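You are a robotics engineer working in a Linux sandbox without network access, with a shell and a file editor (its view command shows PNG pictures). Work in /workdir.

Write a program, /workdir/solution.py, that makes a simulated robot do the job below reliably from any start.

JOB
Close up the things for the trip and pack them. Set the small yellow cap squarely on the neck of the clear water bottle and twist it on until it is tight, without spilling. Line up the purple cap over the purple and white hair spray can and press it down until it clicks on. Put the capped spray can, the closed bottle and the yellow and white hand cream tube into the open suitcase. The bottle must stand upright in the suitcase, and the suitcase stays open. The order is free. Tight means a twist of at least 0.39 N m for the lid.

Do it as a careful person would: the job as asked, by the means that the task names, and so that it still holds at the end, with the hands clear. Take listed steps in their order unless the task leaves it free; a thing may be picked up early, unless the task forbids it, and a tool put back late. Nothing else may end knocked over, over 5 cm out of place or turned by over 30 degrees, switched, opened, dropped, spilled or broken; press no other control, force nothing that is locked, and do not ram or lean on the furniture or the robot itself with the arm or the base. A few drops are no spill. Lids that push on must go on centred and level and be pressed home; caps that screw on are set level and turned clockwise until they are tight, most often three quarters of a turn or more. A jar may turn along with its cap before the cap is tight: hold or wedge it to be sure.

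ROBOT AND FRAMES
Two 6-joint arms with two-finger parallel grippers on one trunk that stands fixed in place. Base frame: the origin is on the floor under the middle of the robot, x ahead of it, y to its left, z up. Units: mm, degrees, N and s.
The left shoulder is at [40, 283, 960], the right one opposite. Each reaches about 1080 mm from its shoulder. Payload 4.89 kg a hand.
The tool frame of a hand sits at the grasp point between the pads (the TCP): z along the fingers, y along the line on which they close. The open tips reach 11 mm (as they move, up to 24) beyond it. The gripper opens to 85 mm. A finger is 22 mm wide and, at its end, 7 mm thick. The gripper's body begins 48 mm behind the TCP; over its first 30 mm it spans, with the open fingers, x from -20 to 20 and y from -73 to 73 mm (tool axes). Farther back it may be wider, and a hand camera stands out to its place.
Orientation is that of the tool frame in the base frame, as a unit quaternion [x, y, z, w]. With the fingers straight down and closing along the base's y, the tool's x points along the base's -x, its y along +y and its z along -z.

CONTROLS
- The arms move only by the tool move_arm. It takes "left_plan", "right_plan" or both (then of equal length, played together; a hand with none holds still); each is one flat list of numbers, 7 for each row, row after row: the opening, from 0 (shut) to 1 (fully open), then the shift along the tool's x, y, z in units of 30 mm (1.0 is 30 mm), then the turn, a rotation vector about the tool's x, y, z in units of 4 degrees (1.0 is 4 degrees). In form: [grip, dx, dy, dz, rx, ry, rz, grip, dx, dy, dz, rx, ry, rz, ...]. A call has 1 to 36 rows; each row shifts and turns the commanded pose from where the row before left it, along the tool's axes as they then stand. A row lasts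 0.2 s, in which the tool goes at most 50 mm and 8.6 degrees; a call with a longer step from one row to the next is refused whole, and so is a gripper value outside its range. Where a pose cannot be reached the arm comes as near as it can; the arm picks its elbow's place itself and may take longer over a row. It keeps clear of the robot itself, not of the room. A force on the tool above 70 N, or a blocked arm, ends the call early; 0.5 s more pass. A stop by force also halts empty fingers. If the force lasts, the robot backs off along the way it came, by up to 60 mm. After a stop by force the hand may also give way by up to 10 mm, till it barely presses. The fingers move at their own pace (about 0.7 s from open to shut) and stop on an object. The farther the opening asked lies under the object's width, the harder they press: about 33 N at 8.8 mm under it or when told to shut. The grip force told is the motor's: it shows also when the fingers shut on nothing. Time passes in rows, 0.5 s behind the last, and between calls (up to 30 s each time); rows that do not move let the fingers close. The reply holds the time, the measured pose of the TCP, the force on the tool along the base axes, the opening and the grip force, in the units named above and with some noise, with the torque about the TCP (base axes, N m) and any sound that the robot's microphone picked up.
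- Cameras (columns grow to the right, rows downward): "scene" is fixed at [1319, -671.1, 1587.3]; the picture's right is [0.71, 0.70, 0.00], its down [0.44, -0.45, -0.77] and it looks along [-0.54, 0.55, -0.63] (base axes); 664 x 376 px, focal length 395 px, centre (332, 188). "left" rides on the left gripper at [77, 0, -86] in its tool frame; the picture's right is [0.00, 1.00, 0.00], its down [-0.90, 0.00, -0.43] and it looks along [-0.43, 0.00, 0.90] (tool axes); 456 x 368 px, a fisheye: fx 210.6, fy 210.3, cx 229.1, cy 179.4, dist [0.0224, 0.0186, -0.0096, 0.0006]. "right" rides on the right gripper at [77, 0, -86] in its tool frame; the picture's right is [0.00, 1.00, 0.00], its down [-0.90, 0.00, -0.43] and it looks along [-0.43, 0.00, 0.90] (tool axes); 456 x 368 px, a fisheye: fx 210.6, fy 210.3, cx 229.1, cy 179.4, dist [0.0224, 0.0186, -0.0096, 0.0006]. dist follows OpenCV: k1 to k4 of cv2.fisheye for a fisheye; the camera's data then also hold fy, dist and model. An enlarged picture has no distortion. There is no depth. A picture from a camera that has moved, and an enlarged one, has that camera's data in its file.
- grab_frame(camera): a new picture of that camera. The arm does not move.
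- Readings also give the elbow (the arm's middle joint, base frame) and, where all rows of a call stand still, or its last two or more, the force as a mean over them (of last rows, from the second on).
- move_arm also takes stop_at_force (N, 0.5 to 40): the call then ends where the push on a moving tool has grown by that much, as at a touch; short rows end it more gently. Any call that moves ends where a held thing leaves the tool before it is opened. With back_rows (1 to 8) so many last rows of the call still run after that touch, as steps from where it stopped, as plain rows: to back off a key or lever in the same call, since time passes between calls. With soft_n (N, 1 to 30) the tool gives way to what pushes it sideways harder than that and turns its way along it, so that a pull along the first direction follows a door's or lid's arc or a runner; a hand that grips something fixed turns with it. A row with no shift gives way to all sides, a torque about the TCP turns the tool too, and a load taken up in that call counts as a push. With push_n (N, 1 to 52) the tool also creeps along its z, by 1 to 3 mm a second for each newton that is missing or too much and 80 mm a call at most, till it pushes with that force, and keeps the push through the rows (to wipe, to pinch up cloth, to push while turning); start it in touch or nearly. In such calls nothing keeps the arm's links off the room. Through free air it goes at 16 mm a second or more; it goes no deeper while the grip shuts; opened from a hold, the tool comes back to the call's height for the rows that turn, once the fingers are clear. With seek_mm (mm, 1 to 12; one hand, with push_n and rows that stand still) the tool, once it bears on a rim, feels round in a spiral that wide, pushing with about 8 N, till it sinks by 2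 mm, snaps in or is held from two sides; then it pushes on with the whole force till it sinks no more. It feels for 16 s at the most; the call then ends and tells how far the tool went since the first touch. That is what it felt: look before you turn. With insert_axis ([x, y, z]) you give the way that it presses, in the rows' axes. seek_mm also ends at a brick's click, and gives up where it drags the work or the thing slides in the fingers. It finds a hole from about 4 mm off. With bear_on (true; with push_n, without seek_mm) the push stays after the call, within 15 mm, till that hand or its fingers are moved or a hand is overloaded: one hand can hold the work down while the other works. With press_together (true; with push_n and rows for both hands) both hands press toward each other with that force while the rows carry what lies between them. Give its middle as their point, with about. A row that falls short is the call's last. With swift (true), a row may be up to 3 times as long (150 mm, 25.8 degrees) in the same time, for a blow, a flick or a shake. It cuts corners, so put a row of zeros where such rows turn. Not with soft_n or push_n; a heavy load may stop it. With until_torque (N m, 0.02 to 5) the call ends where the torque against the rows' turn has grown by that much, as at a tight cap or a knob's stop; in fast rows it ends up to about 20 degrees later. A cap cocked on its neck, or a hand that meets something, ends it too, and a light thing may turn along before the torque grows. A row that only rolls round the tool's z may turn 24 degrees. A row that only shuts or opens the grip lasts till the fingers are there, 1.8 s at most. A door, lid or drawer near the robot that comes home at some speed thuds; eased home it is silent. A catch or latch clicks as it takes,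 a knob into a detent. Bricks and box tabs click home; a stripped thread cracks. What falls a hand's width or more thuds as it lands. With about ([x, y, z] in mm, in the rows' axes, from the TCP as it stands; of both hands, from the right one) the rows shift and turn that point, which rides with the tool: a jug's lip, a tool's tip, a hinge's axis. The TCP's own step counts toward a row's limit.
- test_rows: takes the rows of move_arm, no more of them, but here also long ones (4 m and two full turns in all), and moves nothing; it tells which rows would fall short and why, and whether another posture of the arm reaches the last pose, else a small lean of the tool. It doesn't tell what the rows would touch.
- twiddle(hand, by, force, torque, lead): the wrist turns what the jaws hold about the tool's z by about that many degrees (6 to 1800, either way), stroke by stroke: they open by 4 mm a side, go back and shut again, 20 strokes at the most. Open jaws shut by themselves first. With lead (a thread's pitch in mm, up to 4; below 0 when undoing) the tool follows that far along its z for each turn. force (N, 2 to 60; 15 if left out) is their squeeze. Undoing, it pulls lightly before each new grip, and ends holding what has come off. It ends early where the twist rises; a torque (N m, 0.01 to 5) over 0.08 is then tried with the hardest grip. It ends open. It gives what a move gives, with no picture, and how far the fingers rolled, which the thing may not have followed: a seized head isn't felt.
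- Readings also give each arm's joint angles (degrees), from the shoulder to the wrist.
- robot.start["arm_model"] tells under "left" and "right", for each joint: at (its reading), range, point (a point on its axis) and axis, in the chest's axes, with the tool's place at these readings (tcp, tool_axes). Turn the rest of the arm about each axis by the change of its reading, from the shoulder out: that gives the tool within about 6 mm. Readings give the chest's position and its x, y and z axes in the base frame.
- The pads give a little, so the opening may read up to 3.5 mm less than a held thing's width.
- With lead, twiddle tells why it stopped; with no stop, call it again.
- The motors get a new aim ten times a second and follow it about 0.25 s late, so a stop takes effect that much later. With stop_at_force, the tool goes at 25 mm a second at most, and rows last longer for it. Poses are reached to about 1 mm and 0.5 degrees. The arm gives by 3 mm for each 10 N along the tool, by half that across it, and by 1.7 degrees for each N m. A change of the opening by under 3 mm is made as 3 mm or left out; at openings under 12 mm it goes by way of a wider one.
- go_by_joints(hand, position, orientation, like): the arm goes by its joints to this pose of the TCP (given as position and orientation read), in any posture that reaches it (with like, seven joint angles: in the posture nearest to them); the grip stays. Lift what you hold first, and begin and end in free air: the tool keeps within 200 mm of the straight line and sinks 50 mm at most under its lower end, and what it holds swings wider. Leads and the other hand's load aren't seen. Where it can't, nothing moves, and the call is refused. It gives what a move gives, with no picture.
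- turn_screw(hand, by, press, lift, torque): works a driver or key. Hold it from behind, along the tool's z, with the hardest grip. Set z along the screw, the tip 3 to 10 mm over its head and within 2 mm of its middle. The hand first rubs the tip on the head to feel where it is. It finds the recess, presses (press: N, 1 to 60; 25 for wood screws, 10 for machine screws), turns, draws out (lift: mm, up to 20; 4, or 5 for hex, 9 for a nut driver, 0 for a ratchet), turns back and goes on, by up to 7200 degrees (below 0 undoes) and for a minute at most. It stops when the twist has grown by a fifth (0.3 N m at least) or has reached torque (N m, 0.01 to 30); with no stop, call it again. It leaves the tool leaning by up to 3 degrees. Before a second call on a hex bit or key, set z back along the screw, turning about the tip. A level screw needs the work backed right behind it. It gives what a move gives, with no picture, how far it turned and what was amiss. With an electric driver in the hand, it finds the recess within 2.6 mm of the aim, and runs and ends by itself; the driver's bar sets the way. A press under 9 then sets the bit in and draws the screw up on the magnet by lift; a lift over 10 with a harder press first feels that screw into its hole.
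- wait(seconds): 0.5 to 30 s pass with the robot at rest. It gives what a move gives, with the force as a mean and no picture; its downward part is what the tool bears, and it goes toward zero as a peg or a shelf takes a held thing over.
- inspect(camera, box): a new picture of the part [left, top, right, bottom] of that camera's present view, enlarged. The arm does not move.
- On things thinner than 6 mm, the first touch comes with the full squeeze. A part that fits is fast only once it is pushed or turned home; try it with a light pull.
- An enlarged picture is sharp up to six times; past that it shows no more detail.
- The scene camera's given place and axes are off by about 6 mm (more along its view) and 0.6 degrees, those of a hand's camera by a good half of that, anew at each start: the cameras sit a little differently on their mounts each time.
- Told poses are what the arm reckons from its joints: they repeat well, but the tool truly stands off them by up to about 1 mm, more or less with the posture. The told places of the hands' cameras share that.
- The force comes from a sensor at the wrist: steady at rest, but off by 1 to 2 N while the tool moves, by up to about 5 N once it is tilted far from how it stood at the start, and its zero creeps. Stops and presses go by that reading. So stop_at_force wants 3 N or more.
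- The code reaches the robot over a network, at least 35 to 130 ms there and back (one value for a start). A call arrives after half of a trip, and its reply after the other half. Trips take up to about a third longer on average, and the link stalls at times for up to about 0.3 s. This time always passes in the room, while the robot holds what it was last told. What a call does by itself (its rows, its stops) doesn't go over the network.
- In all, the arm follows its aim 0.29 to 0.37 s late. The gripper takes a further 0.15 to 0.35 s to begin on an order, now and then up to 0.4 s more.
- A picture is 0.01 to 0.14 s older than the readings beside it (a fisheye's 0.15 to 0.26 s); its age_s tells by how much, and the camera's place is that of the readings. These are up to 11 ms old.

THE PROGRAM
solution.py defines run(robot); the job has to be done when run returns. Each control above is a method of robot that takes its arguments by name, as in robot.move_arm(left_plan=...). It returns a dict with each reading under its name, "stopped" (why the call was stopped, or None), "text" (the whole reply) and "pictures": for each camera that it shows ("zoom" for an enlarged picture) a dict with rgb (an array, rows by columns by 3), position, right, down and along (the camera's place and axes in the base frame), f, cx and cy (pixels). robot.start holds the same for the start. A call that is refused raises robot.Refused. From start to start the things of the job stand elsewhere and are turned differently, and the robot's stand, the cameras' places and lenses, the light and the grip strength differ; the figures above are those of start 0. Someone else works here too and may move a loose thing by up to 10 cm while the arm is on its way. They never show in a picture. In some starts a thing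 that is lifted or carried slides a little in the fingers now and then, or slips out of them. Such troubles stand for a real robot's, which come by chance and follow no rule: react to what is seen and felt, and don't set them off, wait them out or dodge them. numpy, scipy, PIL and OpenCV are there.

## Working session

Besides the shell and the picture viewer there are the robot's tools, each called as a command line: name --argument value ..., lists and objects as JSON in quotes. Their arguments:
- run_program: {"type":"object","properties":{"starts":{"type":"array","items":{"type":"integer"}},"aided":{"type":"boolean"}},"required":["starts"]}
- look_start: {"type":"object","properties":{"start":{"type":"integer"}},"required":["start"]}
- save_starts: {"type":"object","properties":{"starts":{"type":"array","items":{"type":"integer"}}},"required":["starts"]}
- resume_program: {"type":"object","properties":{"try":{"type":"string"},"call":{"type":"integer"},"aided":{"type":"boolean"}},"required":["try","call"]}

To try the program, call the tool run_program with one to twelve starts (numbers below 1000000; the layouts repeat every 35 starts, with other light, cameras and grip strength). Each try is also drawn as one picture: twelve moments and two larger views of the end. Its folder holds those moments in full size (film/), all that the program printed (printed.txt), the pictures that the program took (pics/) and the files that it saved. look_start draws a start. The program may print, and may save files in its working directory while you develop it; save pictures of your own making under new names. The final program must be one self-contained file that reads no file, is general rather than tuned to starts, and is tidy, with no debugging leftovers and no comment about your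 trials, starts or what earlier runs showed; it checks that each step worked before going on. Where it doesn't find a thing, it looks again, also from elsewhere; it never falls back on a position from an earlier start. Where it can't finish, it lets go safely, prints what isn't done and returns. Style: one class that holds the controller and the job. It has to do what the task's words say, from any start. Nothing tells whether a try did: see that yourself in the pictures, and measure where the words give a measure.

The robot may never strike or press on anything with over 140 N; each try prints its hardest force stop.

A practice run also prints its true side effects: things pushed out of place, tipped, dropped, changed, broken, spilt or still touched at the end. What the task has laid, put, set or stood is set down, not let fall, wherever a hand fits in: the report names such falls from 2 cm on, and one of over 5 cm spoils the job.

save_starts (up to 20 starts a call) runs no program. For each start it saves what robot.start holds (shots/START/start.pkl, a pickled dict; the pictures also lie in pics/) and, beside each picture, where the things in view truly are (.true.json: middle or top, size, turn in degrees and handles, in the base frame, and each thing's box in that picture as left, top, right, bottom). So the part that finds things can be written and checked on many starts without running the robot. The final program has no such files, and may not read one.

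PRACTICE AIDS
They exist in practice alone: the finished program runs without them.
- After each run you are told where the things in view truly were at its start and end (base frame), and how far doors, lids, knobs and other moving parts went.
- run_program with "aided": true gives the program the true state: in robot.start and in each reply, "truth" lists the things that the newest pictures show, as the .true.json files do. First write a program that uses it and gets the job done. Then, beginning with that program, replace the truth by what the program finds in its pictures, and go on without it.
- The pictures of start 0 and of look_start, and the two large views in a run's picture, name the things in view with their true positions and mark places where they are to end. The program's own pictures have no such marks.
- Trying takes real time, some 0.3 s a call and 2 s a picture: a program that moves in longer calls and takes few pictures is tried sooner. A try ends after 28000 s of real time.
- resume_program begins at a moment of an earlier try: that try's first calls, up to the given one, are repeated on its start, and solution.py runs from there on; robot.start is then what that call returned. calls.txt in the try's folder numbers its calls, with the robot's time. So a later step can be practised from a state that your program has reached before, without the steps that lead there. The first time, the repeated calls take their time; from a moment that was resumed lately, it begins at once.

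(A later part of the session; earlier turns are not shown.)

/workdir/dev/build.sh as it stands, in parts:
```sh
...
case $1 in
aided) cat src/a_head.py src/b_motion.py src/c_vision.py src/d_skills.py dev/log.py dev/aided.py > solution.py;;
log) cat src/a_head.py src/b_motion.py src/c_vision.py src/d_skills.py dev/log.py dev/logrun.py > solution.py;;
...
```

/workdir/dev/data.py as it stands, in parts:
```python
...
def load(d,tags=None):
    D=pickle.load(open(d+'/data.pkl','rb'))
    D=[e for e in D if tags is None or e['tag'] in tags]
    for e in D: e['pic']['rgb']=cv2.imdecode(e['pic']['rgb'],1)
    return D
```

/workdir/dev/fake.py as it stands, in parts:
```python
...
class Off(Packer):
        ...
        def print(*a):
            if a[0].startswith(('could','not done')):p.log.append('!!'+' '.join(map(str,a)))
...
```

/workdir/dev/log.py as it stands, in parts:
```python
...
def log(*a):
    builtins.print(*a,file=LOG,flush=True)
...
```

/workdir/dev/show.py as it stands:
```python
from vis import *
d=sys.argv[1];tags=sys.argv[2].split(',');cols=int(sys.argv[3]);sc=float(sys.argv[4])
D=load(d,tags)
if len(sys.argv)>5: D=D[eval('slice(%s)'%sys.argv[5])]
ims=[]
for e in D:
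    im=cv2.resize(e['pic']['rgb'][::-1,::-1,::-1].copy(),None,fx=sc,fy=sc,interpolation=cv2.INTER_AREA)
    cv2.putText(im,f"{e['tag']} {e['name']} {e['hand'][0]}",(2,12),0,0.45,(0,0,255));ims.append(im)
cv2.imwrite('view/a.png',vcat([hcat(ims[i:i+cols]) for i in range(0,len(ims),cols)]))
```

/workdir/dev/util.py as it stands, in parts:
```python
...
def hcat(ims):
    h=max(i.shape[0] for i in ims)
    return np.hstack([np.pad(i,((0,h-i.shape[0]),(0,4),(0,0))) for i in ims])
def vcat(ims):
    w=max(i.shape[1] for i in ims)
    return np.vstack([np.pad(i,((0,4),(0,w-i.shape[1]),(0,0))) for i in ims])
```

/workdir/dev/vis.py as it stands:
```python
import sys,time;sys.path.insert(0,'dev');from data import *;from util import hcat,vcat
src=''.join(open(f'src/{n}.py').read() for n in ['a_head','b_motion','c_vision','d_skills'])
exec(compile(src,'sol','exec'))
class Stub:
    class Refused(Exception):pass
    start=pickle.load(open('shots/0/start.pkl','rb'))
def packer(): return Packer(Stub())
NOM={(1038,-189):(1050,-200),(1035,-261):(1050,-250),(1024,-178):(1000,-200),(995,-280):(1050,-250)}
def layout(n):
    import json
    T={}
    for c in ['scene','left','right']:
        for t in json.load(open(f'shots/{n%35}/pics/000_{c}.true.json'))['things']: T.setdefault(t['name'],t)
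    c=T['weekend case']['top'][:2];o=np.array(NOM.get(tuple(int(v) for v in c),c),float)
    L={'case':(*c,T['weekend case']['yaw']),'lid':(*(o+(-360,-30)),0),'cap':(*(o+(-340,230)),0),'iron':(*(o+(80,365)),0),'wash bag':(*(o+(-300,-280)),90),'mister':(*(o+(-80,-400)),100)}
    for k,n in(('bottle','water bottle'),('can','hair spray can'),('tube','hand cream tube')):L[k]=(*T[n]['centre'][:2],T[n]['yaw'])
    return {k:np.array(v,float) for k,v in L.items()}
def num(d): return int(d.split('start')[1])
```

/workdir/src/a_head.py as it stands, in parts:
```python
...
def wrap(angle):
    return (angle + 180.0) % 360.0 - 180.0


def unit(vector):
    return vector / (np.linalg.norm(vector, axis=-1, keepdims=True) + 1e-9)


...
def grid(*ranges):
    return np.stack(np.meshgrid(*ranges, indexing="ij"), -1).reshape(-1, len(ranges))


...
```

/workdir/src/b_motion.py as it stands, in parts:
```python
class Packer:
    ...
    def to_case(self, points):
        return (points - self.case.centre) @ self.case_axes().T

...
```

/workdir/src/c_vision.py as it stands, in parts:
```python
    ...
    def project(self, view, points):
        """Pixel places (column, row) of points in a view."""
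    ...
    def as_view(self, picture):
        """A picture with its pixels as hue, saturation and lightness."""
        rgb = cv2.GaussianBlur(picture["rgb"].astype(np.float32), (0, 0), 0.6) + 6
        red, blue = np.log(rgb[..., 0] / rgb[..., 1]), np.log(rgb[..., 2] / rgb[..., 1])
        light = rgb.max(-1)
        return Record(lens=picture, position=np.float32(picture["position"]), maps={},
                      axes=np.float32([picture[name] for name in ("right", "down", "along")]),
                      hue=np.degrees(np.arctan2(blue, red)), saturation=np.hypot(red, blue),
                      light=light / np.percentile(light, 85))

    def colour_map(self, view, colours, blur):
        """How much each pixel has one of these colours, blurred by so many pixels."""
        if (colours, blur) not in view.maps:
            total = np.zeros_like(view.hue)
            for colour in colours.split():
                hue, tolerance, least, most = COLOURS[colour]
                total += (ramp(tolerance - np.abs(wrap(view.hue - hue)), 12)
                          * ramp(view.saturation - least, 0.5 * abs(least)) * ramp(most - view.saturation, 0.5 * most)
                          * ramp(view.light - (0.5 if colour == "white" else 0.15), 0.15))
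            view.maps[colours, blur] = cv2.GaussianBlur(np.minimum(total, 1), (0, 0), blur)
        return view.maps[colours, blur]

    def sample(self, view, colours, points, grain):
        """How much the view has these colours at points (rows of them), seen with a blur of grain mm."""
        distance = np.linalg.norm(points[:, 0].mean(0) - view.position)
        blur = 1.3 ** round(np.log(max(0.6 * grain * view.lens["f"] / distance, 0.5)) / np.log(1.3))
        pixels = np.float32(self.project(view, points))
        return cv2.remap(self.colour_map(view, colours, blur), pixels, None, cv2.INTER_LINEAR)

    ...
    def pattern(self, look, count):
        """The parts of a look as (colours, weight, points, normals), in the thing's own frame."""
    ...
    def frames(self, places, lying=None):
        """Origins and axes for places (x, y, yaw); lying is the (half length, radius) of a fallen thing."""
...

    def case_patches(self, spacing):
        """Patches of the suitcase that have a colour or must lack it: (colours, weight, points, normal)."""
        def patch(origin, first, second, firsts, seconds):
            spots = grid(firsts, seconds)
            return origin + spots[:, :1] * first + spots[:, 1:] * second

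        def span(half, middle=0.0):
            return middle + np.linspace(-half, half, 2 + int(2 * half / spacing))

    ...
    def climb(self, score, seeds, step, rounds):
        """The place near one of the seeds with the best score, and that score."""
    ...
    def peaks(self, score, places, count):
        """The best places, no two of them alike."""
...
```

View /workdir/view/a.png

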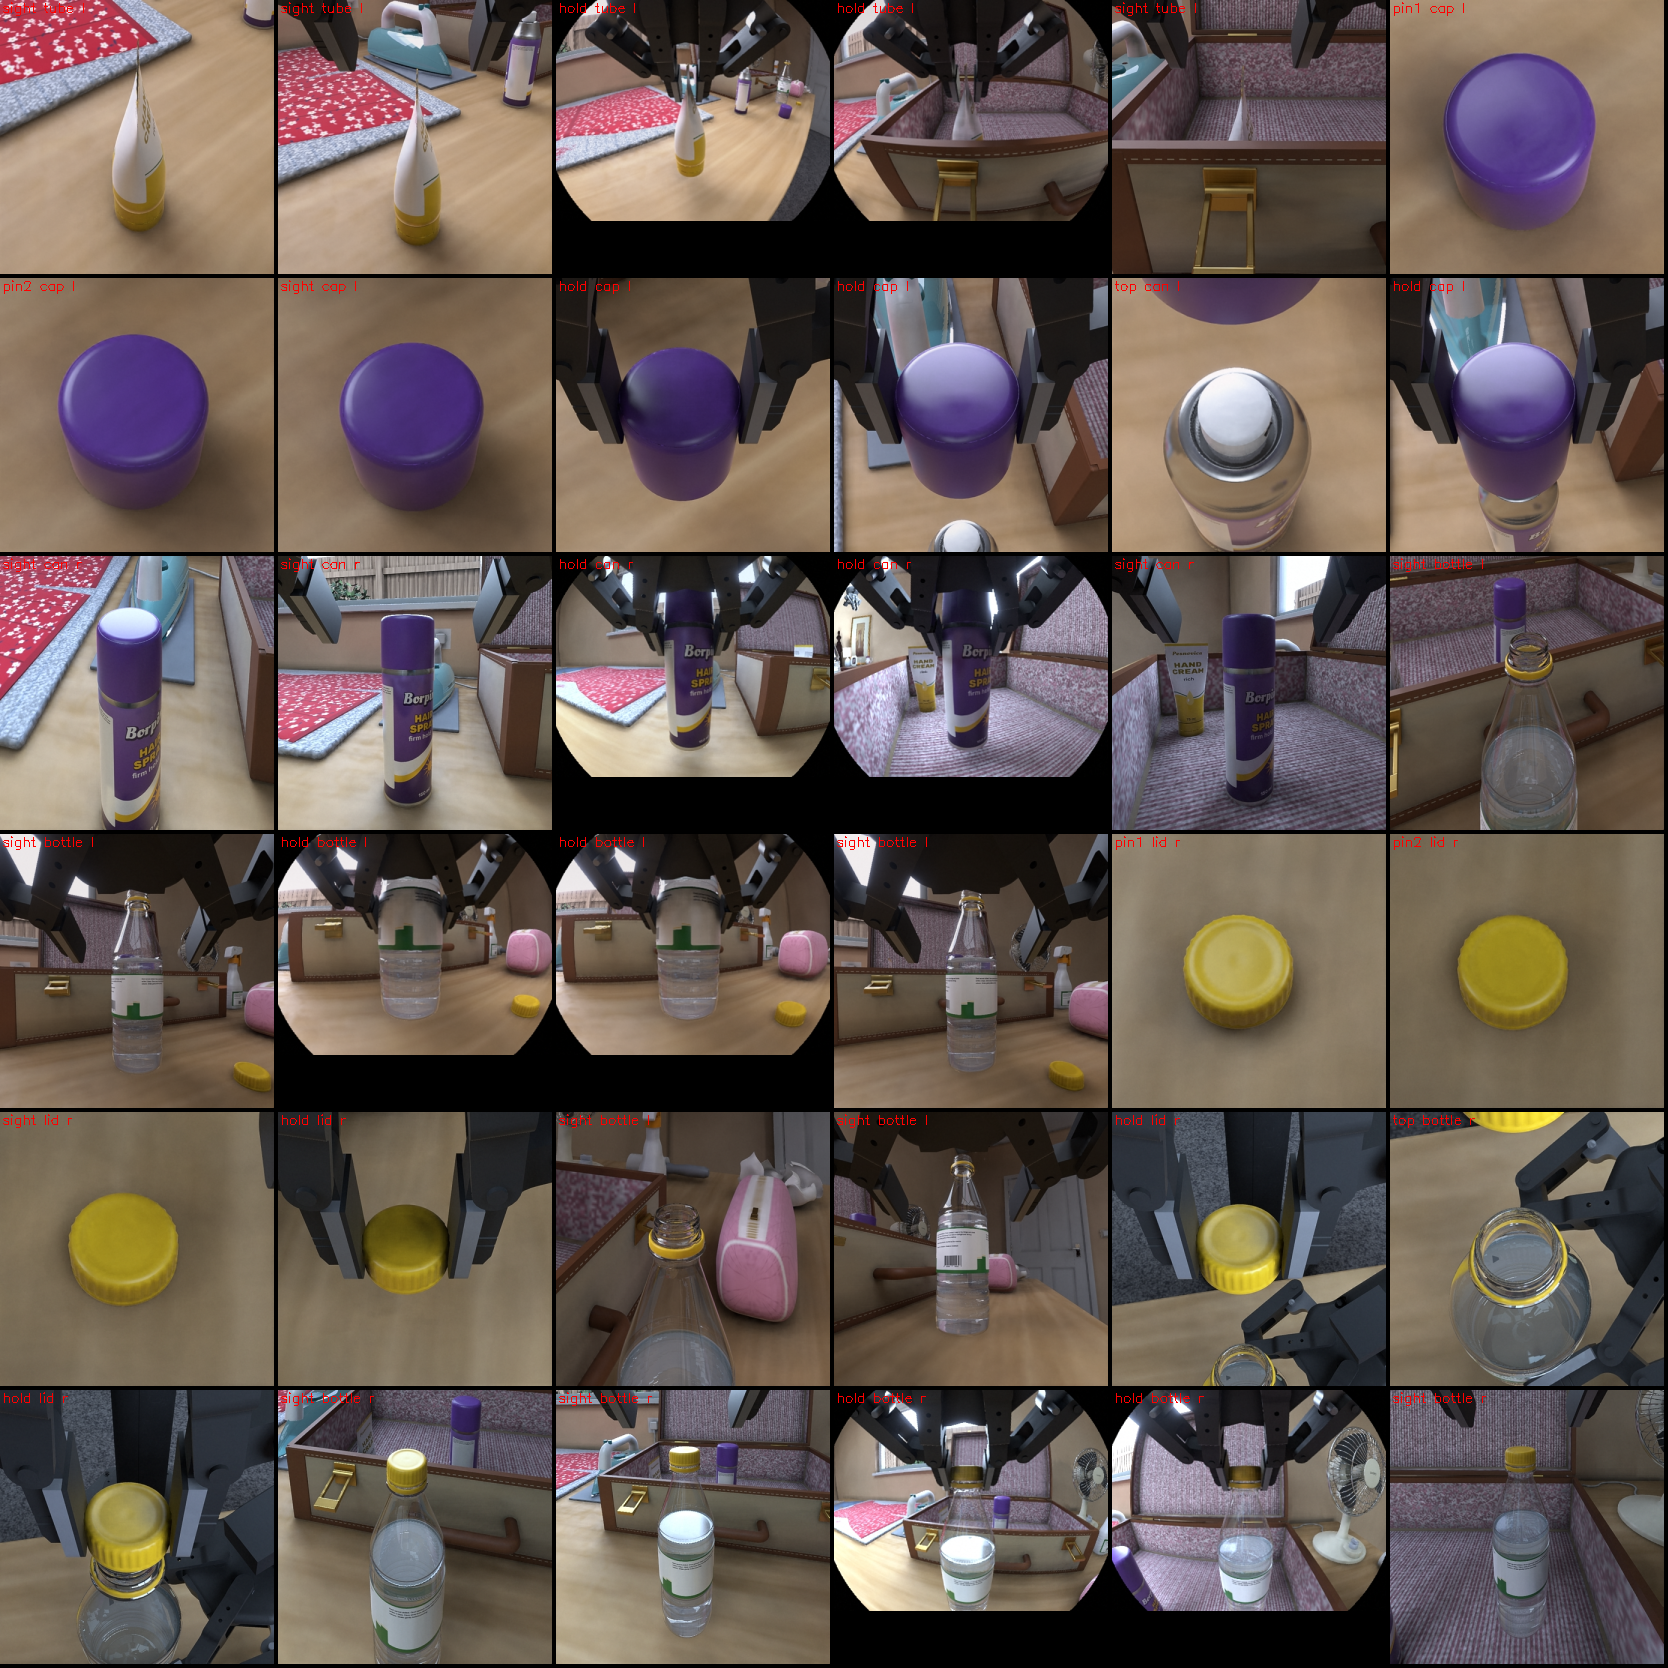

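```bash
cd /workdir && cat > dev/t_sight.py <<'EOF'
from vis import *
names=sys.argv[1].split(',');tags=sys.argv[2].split(',')
rng=np.random.default_rng(0)
def refine(P,V,look,p,yaw):
    G=p+grid(np.arange(-24.,25,6),np.arange(-24.,25,6),[-60,-30,0,30,60,90] if yaw else [0])
    seeds=P.peaks(partial(P.match,V,look,None,6,30),G,3)
    q,s=P.climb(partial(P.match,V,look,None,3,80),seeds,(4,4,15*yaw),4)
    return P.climb(partial(P.match,V,look,None,1.2,200),q[None],(1.5,1.5,5*yaw),7)
for n in names:
  out=[]
  for d in sorted(glob.glob('runs/015_start*')):
    P=packer();L=layout(num(d));P.case=Record(centre=np.array([*L['case'][:2],780.]),yaw=L['case'][2]);o=[]
    for e in load(d,tags):
        if e['name']!=n or e['pic']['rgb'].mean()>200:continue
        T=e['truth'][n];p=np.array([*T['centre'][:2],T['yaw']])
        look=('top of ' if e['tag']=='top' else 'closed ' if n in e['closed'] else '')+n
        V=[P.as_view(e['pic'])]
        q,s=refine(P,V,look,p+rng.uniform(-8,8,3)*(1,1,3*(n=='tube')),int(n=='tube'))
        a=unit((p[:2]-V[0].position[:2]));er=(q-p)[:2]
        o.append('%s%s%.2f(%.1f,%.1f%s)'%('C' if n in e['closed'] else '','*' if abs(P.to_case(np.array([*p[:2],0]))[0])<160 and abs(P.to_case(np.array([*p[:2],0]))[1])<250 else '',s,er@a,np.cross([*a,0],[*er,0])[2],',%d'%(wrap(2*(q[2]-p[2]))/2) if n=='tube' else ''))
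    print(n,num(d),' '.join(o),flush=True)
EOF
time python3 dev/t_sight.py cap,lid pin1,pin2,sight; time python3 dev/t_sight.py can,bottle top;  time python3 dev/t_sight.py tube,can,bottle sight
```

```text
cap 14 0.28(3.9,3.0) 0.28(3.9,3.7) 0.28(3.6,4.0)
cap 15 0.27(7.5,1.2) 0.24(7.4,1.5) 0.25(6.3,1.1)
cap 16 0.27(3.5,0.6) 0.25(5.6,-0.0) 0.26(3.3,-0.2)
cap 17 0.43(-0.9,-2.3) 0.48(2.7,-2.6) 0.49(2.6,-2.3) 0.27(2.7,-2.6) 0.24(5.1,-3.2) 0.22(5.4,-2.8)
cap 18 0.27(0.7,-2.6) 0.28(1.9,-2.5) 0.30(1.1,-2.6)
cap 19 0.27(-0.3,-0.6) 0.22(2.2,0.0) 0.25(-1.5,-0.1)
cap 20 0.27(-1.2,1.5) 0.24(2.2,1.8) 0.24(2.0,1.4)
cap 21 0.29(-1.8,-2.0) 0.25(-3.1,-2.7) 0.27(-2.9,-2.7)
cap 22 0.26(3.4,2.0) 0.24(5.4,2.5) 0.24(4.7,2.3)
cap 23 0.28(4.8,-1.3) 0.27(3.9,1.0) 0.29(4.5,1.1)
cap 24 0.28(-1.1,0.2) 0.26(0.5,0.6) 0.28(0.5,0.7)
cap 25 0.27(2.7,-3.6) 0.29(4.2,-3.8) 0.30(3.8,-3.7)
lid 14 0.51(-2.2,3.3) 0.49(-2.5,2.4) 0.50(-2.2,2.4)
lid 15 0.46(3.4,-1.5) 0.41(1.4,-1.6) 0.42(1.3,-1.4)
lid 16 0.49(2.1,0.0) 0.50(5.0,-0.9) 0.57(4.6,-0.9)
lid 17 
lid 18 0.51(-2.1,-2.2) 0.51(-3.8,-2.7) 0.46(-3.0,-3.5)
lid 19 0.51(1.3,1.6) 0.53(0.1,2.3) 0.53(0.5,1.9)
lid 20 0.51(-1.1,0.6) 0.49(-0.5,2.3) 0.51(0.8,2.2)
lid 21 0.49(-2.7,-2.6) 0.50(-2.6,-2.7) 0.35(-2.8,-2.8) 0.42(-4.1,-2.5) 0.45(-2.2,-1.4) 0.43(-2.2,-1.0)
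lid 22 0.52(-2.8,-0.9) 0.52(-3.6,-2.8) 0.49(-3.0,-2.5)
lid 23 0.51(-0.6,-2.3) 0.49(-0.9,-0.2) 0.50(-0.3,-1.0)
lid 24 0.44(1.5,-2.0) 0.41(-0.0,-1.5) 0.40(-0.3,-1.1)
lid 25 0.51(2.0,-4.3) 0.52(1.6,-4.0) 0.52(1.1,-3.4) 0.52(1.7,-2.2) 0.49(1.4,-0.7) 0.50(1.7,-0.4)
can 14 0.27(-1.8,3.4)
can 15 0.24(2.3,1.1)
can 16 0.33(0.3,-0.2)
can 17 0.25(0.5,-2.6)
can 18 0.29(-2.6,-2.9)
can 19 0.31(-2.6,-0.7)
can 20 0.31(-3.0,1.7)
can 21 0.29(-3.8,-3.0)
can 22 0.25(-0.7,2.5)
can 23 0.26(0.7,1.2)
can 24 0.31(-0.9,-0.3)
can 25 0.30(-0.4,-3.5)
bottle 14 0.38(-0.8,3.7)
bottle 15 0.36(3.5,-0.1)
bottle 16 0.38(2.1,0.6)
bottle 17 
bottle 18 0.39(-2.1,-3.0)
bottle 19 0.42(2.1,1.4)
bottle 20 0.42(0.9,0.4)
bottle 21 0.37(-3.2,-1.8)
bottle 22 0.41(-2.5,-0.8)
bottle 23 0.40(1.4,-0.9)
bottle 24 0.32(3.1,-0.8)
bottle 25 0.40(3.4,-1.3)
tube 14 0.22(4.5,3.1,-3) 0.27(1.3,2.0,1) *0.13(20.2,6.5,-5)
tube 15 0.31(6.4,-0.9,6) 0.27(5.9,-1.4,-53) *0.26(6.4,-1.6,0)
tube 16 0.36(2.9,-0.3,0) *0.20(4.1,-2.4,31)
tube 17 
tube 18 0.20(0.5,-2.5,68) 0.27(-2.2,-3.0,-37) *0.16(0.5,-3.4,14)
tube 19 0.22(0.4,2.6,-52) 0.26(0.5,3.0,1) *0.28(2.9,2.5,-12)
tube 20 0.25(-2.5,2.0,-36) 0.28(-2.4,2.2,-48) *0.27(0.3,2.2,41)
tube 21 0.25(0.2,-2.4,-4) 0.29(-1.6,-2.7,-22) *0.28(1.1,-1.5,-10)
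tube 22 0.22(-2.8,-2.4,42) 0.27(-4.8,-2.6,36) *0.28(-3.1,-1.7,21)
tube 23 0.24(-3.5,-1.6,-2) 0.31(-3.4,-1.3,-3) *0.18(-1.8,1.5,16)
tube 24 0.28(-1.0,0.2,-8) 0.26(-1.0,-0.5,-4) *0.17(25.2,-1.0,5)
tube 25 0.33(1.6,-0.9,-1) 0.26(0.3,-0.7,0) *0.16(2.8,-0.7,0)
can 14 C0.24(-3.1,3.3) C0.24(3.4,3.6) C*0.31(2.6,2.8)
can 15 C0.22(11.9,-1.7) C0.21(15.7,-2.9) C*0.28(13.4,-0.9)
can 16 C0.26(4.8,-3.2) C0.21(10.4,-1.4) C*0.24(10.2,-1.2)
can 17 
can 18 C0.18(-6.8,-6.1) C0.17(17.3,-5.0) C*0.26(4.9,-3.8)
can 19 0.14(-8.9,-2.0) 0.15(3.7,-0.2) 0.14(4.0,0.9) C0.22(4.0,1.8) C0.25(6.3,3.0) C*0.26(8.4,3.0)
can 20 C0.20(0.4,2.7) C0.22(6.7,2.6) C*0.26(6.6,1.5)
can 21 C0.19(2.2,-2.3) C0.18(25.6,-2.3) C*0.22(6.1,-3.2)
can 22 C0.25(-9.5,-4.1) C0.24(3.7,-2.6) C*0.28(2.0,-2.5)
can 23 C0.23(-7.0,-0.6) C0.24(4.6,-1.2) C*0.36(2.9,-0.3)
can 24 
can 25 C0.14(1.3,3.1) C0.15(-4.4,2.5) C*0.15(-4.6,1.1)
bottle 14 0.19(5.2,3.9) 0.19(8.5,4.0) 0.20(9.0,3.9) 0.00(23.2,-45.3) 0.24(7.4,2.9) C0.28(-8.1,2.5) C0.26(-5.9,2.6) C*0.31(-3.2,2.6)
bottle 15 0.00(27.1,-36.3) 0.19(-4.9,1.4) C0.29(6.7,-1.5) C0.28(8.8,-1.6) C*0.32(5.8,-1.7)
bottle 16 0.00(20.8,-53.0) 0.21(3.5,0.3) C0.25(6.3,-0.7) C0.31(5.9,-0.6) C*0.33(14.0,-1.6)
bottle 17 0.00(50.1,-8.4) 0.17(-4.1,-3.1)
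bottle 18 0.00(35.5,-35.0) 0.18(1.6,-1.9) C0.34(-0.7,-1.2) C0.29(1.4,-2.6) C*0.31(-3.1,-1.7)
bottle 19 0.17(-2.8,1.1) C0.35(1.3,3.1) C0.34(2.2,3.6) C*0.29(3.1,2.3)
bottle 20 0.12(22.8,8.0) 0.21(2.2,2.0) 0.20(1.6,2.4) 0.00(32.9,-48.1) 0.17(3.4,2.7) C0.26(-1.5,3.1) C0.18(19.7,2.0) C*0.31(1.5,2.8)
bottle 21 0.00(36.0,-33.5) 0.20(-2.2,-1.6) C0.30(-0.1,-1.0) C0.21(3.1,-1.7) C*0.26(-4.0,-2.8)
bottle 22 0.00(26.9,-40.8) 0.17(0.1,2.0) C0.31(-1.5,-2.6) C0.29(-4.2,-2.8) C*0.31(-3.9,-2.6)
bottle 23 0.00(32.8,-36.6) 0.18(-4.0,1.5) C0.26(-9.9,-0.6) C0.26(-0.3,-1.3) C*0.32(-7.9,-1.0)
bottle 24 0.00(31.0,-46.8) 0.17(-6.9,1.3) C0.33(4.6,-1.0) C0.26(7.0,-0.9) C*0.30(3.0,-1.4)
bottle 25 0.00(38.4,-40.4) 0.19(2.3,-3.5) C0.34(-1.9,-1.3) C0.33(4.2,-1.8) C*0.29(-0.3,-0.7)
real	0m5.006s
user	0m4.870s
sys	0m0.308s

real	0m1.528s
user	0m1.580s
sys	0m0.152s

real	0m9.351s
user	0m9.321s
sys	0m0.232s
```

```bash
cd /workdir
python3 - <<'EOF'
import re
s=open('src/c_vision.py').read()
s=s.replace('''                      light=light / np.percentile(light, 85))
''','''                      light=light / np.percentile(light, 85), tones=np.dstack([red, blue, 0.5 * np.log(light)]))
''')
s=s.replace('''        """How much each pixel has one of these colours, blurred by so many pixels."""
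        if (colours, blur) not in view.maps:
''','''        """How much each pixel has one of these colours (with none, its tones), blurred by so many pixels."""
        if not colours and (colours, blur) not in view.maps:
            view.maps[colours, blur] = cv2.GaussianBlur(view.tones, (0, 0), blur)
        if (colours, blur) not in view.maps:
''')
s=s.replace('''    def case_patches(self''','''    def match_edges(self, views, look, lying, grain, places):
        """For each place, how sharply the pictures change across a look's outline."""
        origins, axes = self.frames(places, lying)
        parts = self.pattern(look, 1200)
        total = np.zeros(len(places))
        for view in views:
            eyes = (view.position - origins) @ axes.transpose(0, 2, 1)
            for _, weight, points, normals in parts:
                grazing = np.exp(-((unit(eyes - points) * normals).sum(-1) / 0.1) ** 2)
                used = grazing.max(0) > 0.1
                both = np.float32([points[used] + side * grain * normals[used] for side in (-0.5, 0.5)])
                inside, outside = (self.sample(view, "", origins + half @ axes, grain) for half in both)
                step = np.linalg.norm(inside - outside, axis=-1)
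                total += weight * np.average(step / (step + 0.2), 1, grazing[:, used])
        return total / len(views) / sum(part[1] for part in parts)

    def case_patches(self''')
open('src/c_vision.py','w').write(s)
EOF
cat > dev/t_sight.py <<'EOF'
from vis import *
names=sys.argv[1].split(',');tags=sys.argv[2].split(',')
rng=np.random.default_rng(0)
def refine(P,V,look,p,yaw):
    G=p+grid(np.arange(-24.,25,6),np.arange(-24.,25,6),[0])
    seeds=P.peaks(partial(P.match,V,look,None,6,30),G,3)
    q,s=P.climb(partial(P.match,V,look,None,3,80),seeds,(4,4,0),4)
    seeds=q+grid([0],[0],[-60,-30,0,30,60,90] if yaw else [0])
    q,s2=P.climb(partial(P.match_edges,V,look,None,2.5),seeds,(3,3,12*yaw),4)
    q,s2=P.climb(partial(P.match_edges,V,look,None,0.8),q[None],(1,1,3*yaw),6)
    return q,s,s2
def draw(P,V,look,q):
    im=V.lens['rgb'][...,::-1].copy();o,a=P.frames(q[None])
    eye=(V.position-o[0])@a[0].T
    for _,_,pts,nor in P.pattern(look,2500):
        g=np.abs((unit(eye-pts)*nor).sum(-1))<0.04
        for u in P.project(V,o[0]+pts[g]@a[0]): cv2.circle(im,tuple(int(round(k)) for k in u),1,(0,0,255),-1)
    return cv2.resize(im[::-1,::-1],None,fx=.6,fy=.6,interpolation=cv2.INTER_AREA)
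ims=[]
for n in names:
  for d in sorted(glob.glob('runs/015_start*')):
    P=packer();L=layout(num(d));P.case=Record(centre=np.array([*L['case'][:2],780.]),yaw=L['case'][2]);o=[]
    for e in load(d,tags):
        if e['name']!=n or e['pic']['rgb'].mean()>200:continue
        T=e['truth'][n];p=np.array([*T['centre'][:2],T['yaw']])
        look=('top of ' if e['tag']=='top' else 'closed ' if n in e['closed'] else '')+n
        V=[P.as_view(e['pic'])]
        q,s,s2=refine(P,V,look,p+rng.uniform(-8,8,3)*(1,1,3*(n=='tube')),int(n=='tube'))
        a=unit((p[:2]-V[0].position[:2]));er=(q-p)[:2]
        if not o:ims.append(draw(P,V[0],look,q))
        o.append('%s%s%s%.2f/%.2f(%.1f,%.1f%s)'%(e['hand'][0],'C' if n in e['closed'] else '','*' if abs(P.to_case(np.array([*p[:2],0]))[0])<160 and abs(P.to_case(np.array([*p[:2],0]))[1])<250 else '',s,s2,er@a,np.cross([*a,0],[*er,0])[2],',%d'%(wrap(2*(q[2]-p[2]))/2) if n=='tube' else ''))
    print(n,num(d),' '.join(o),flush=True)
cv2.imwrite('view/a.png',vcat([hcat(ims[i:i+6]) for i in range(0,len(ims),6)]))
EOF
time python3 dev/t_sight.py cap,can,lid,bottle pin1,pin2,top
```

```text
cap 14 l0.41/0.45(4.2,3.0) l0.41/0.46(3.4,3.7)
cap 15 l0.44/0.45(7.7,1.1) l0.40/0.36(1.9,1.4)
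cap 16 l0.44/0.47(5.8,0.5) l0.41/0.46(5.8,0.1)
cap 17 l0.44/0.56(0.7,-2.6) l0.40/0.50(4.4,-3.0)
cap 18 l0.40/0.45(1.6,-3.0) l0.43/0.47(1.1,-2.5)
cap 19 l0.45/0.55(-1.7,-0.7) l0.40/0.51(-1.3,-0.1)
cap 20 l0.44/0.47(-0.6,1.3) l0.42/0.45(1.2,1.8)
cap 21 l0.46/0.55(-2.2,-2.0) l0.41/0.53(-3.0,-2.7)
cap 22 l0.43/0.47(4.1,1.9) l0.40/0.42(2.4,2.3)
cap 23 l0.41/0.43(5.3,-1.5) l0.42/0.50(0.7,0.9)
cap 24 l0.46/0.54(-0.9,0.1) l0.42/0.52(0.8,0.6)
cap 25 l0.40/0.42(2.6,-3.6) l0.43/0.46(3.4,-3.8)
can 14 l0.44/0.48(0.5,3.6)
can 15 l0.38/0.42(4.9,1.2)
can 16 l0.45/0.48(2.4,-0.2)
can 17 l0.42/0.38(0.7,-2.6)
can 18 l0.41/0.40(-0.7,-3.0)
can 19 l0.43/0.49(-3.1,-0.8)
can 20 l0.43/0.46(-2.8,1.6)
can 21 l0.42/0.40(-3.4,-3.0)
can 22 l0.40/0.47(1.4,2.6)
can 23 l0.41/0.42(2.4,1.3)
can 24 l0.39/0.49(-1.4,-0.4)
can 25 l0.43/0.46(1.8,-3.6)
lid 14 r0.63/0.58(-0.8,3.4) r0.65/0.62(-2.9,2.3)
lid 15 r0.58/0.54(5.3,-1.6) r0.55/0.53(3.5,-1.7)
lid 16 r0.64/0.63(1.7,0.1) r0.65/0.65(4.8,-0.9)
lid 17 
lid 18 r0.64/0.60(-1.2,-2.2) r0.62/0.59(-2.6,-2.7)
lid 19 r0.61/0.63(3.5,1.6) r0.61/0.63(0.7,2.3)
lid 20 r0.68/0.66(1.2,0.4) r0.66/0.66(2.2,2.3)
lid 21 r0.55/0.49(-2.0,-2.6) r0.57/0.48(-0.3,-1.4)
lid 22 r0.66/0.62(-1.5,-0.9) r0.64/0.61(-1.6,-2.8)
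lid 23 r0.67/0.65(1.1,-2.4) r0.65/0.63(0.2,-0.2)
lid 24 r0.57/0.51(4.0,-2.0) r0.55/0.49(2.5,-1.4)
lid 25 r0.61/0.63(4.0,-2.3) r0.60/0.61(3.4,-0.8)
bottle 14 r0.22/0.68(0.2,2.9)
bottle 15 r0.27/0.68(3.5,-0.2)
bottle 16 r0.27/0.70(2.9,-0.1)
bottle 17 
bottle 18 r0.26/0.68(-2.3,-3.1)
bottle 19 r0.21/0.69(3.0,0.4)
bottle 20 r0.31/0.70(1.7,-0.3)
bottle 21 r0.28/0.71(-3.3,-1.8)
bottle 22 r0.26/0.74(-2.7,-0.8)
bottle 23 r0.26/0.72(2.3,-1.9)
bottle 24 r0.24/0.66(3.0,-1.0)
bottle 25 r0.25/0.70(3.2,-1.3)
real	0m5.958s
user	0m5.869s
sys	0m0.284s
```

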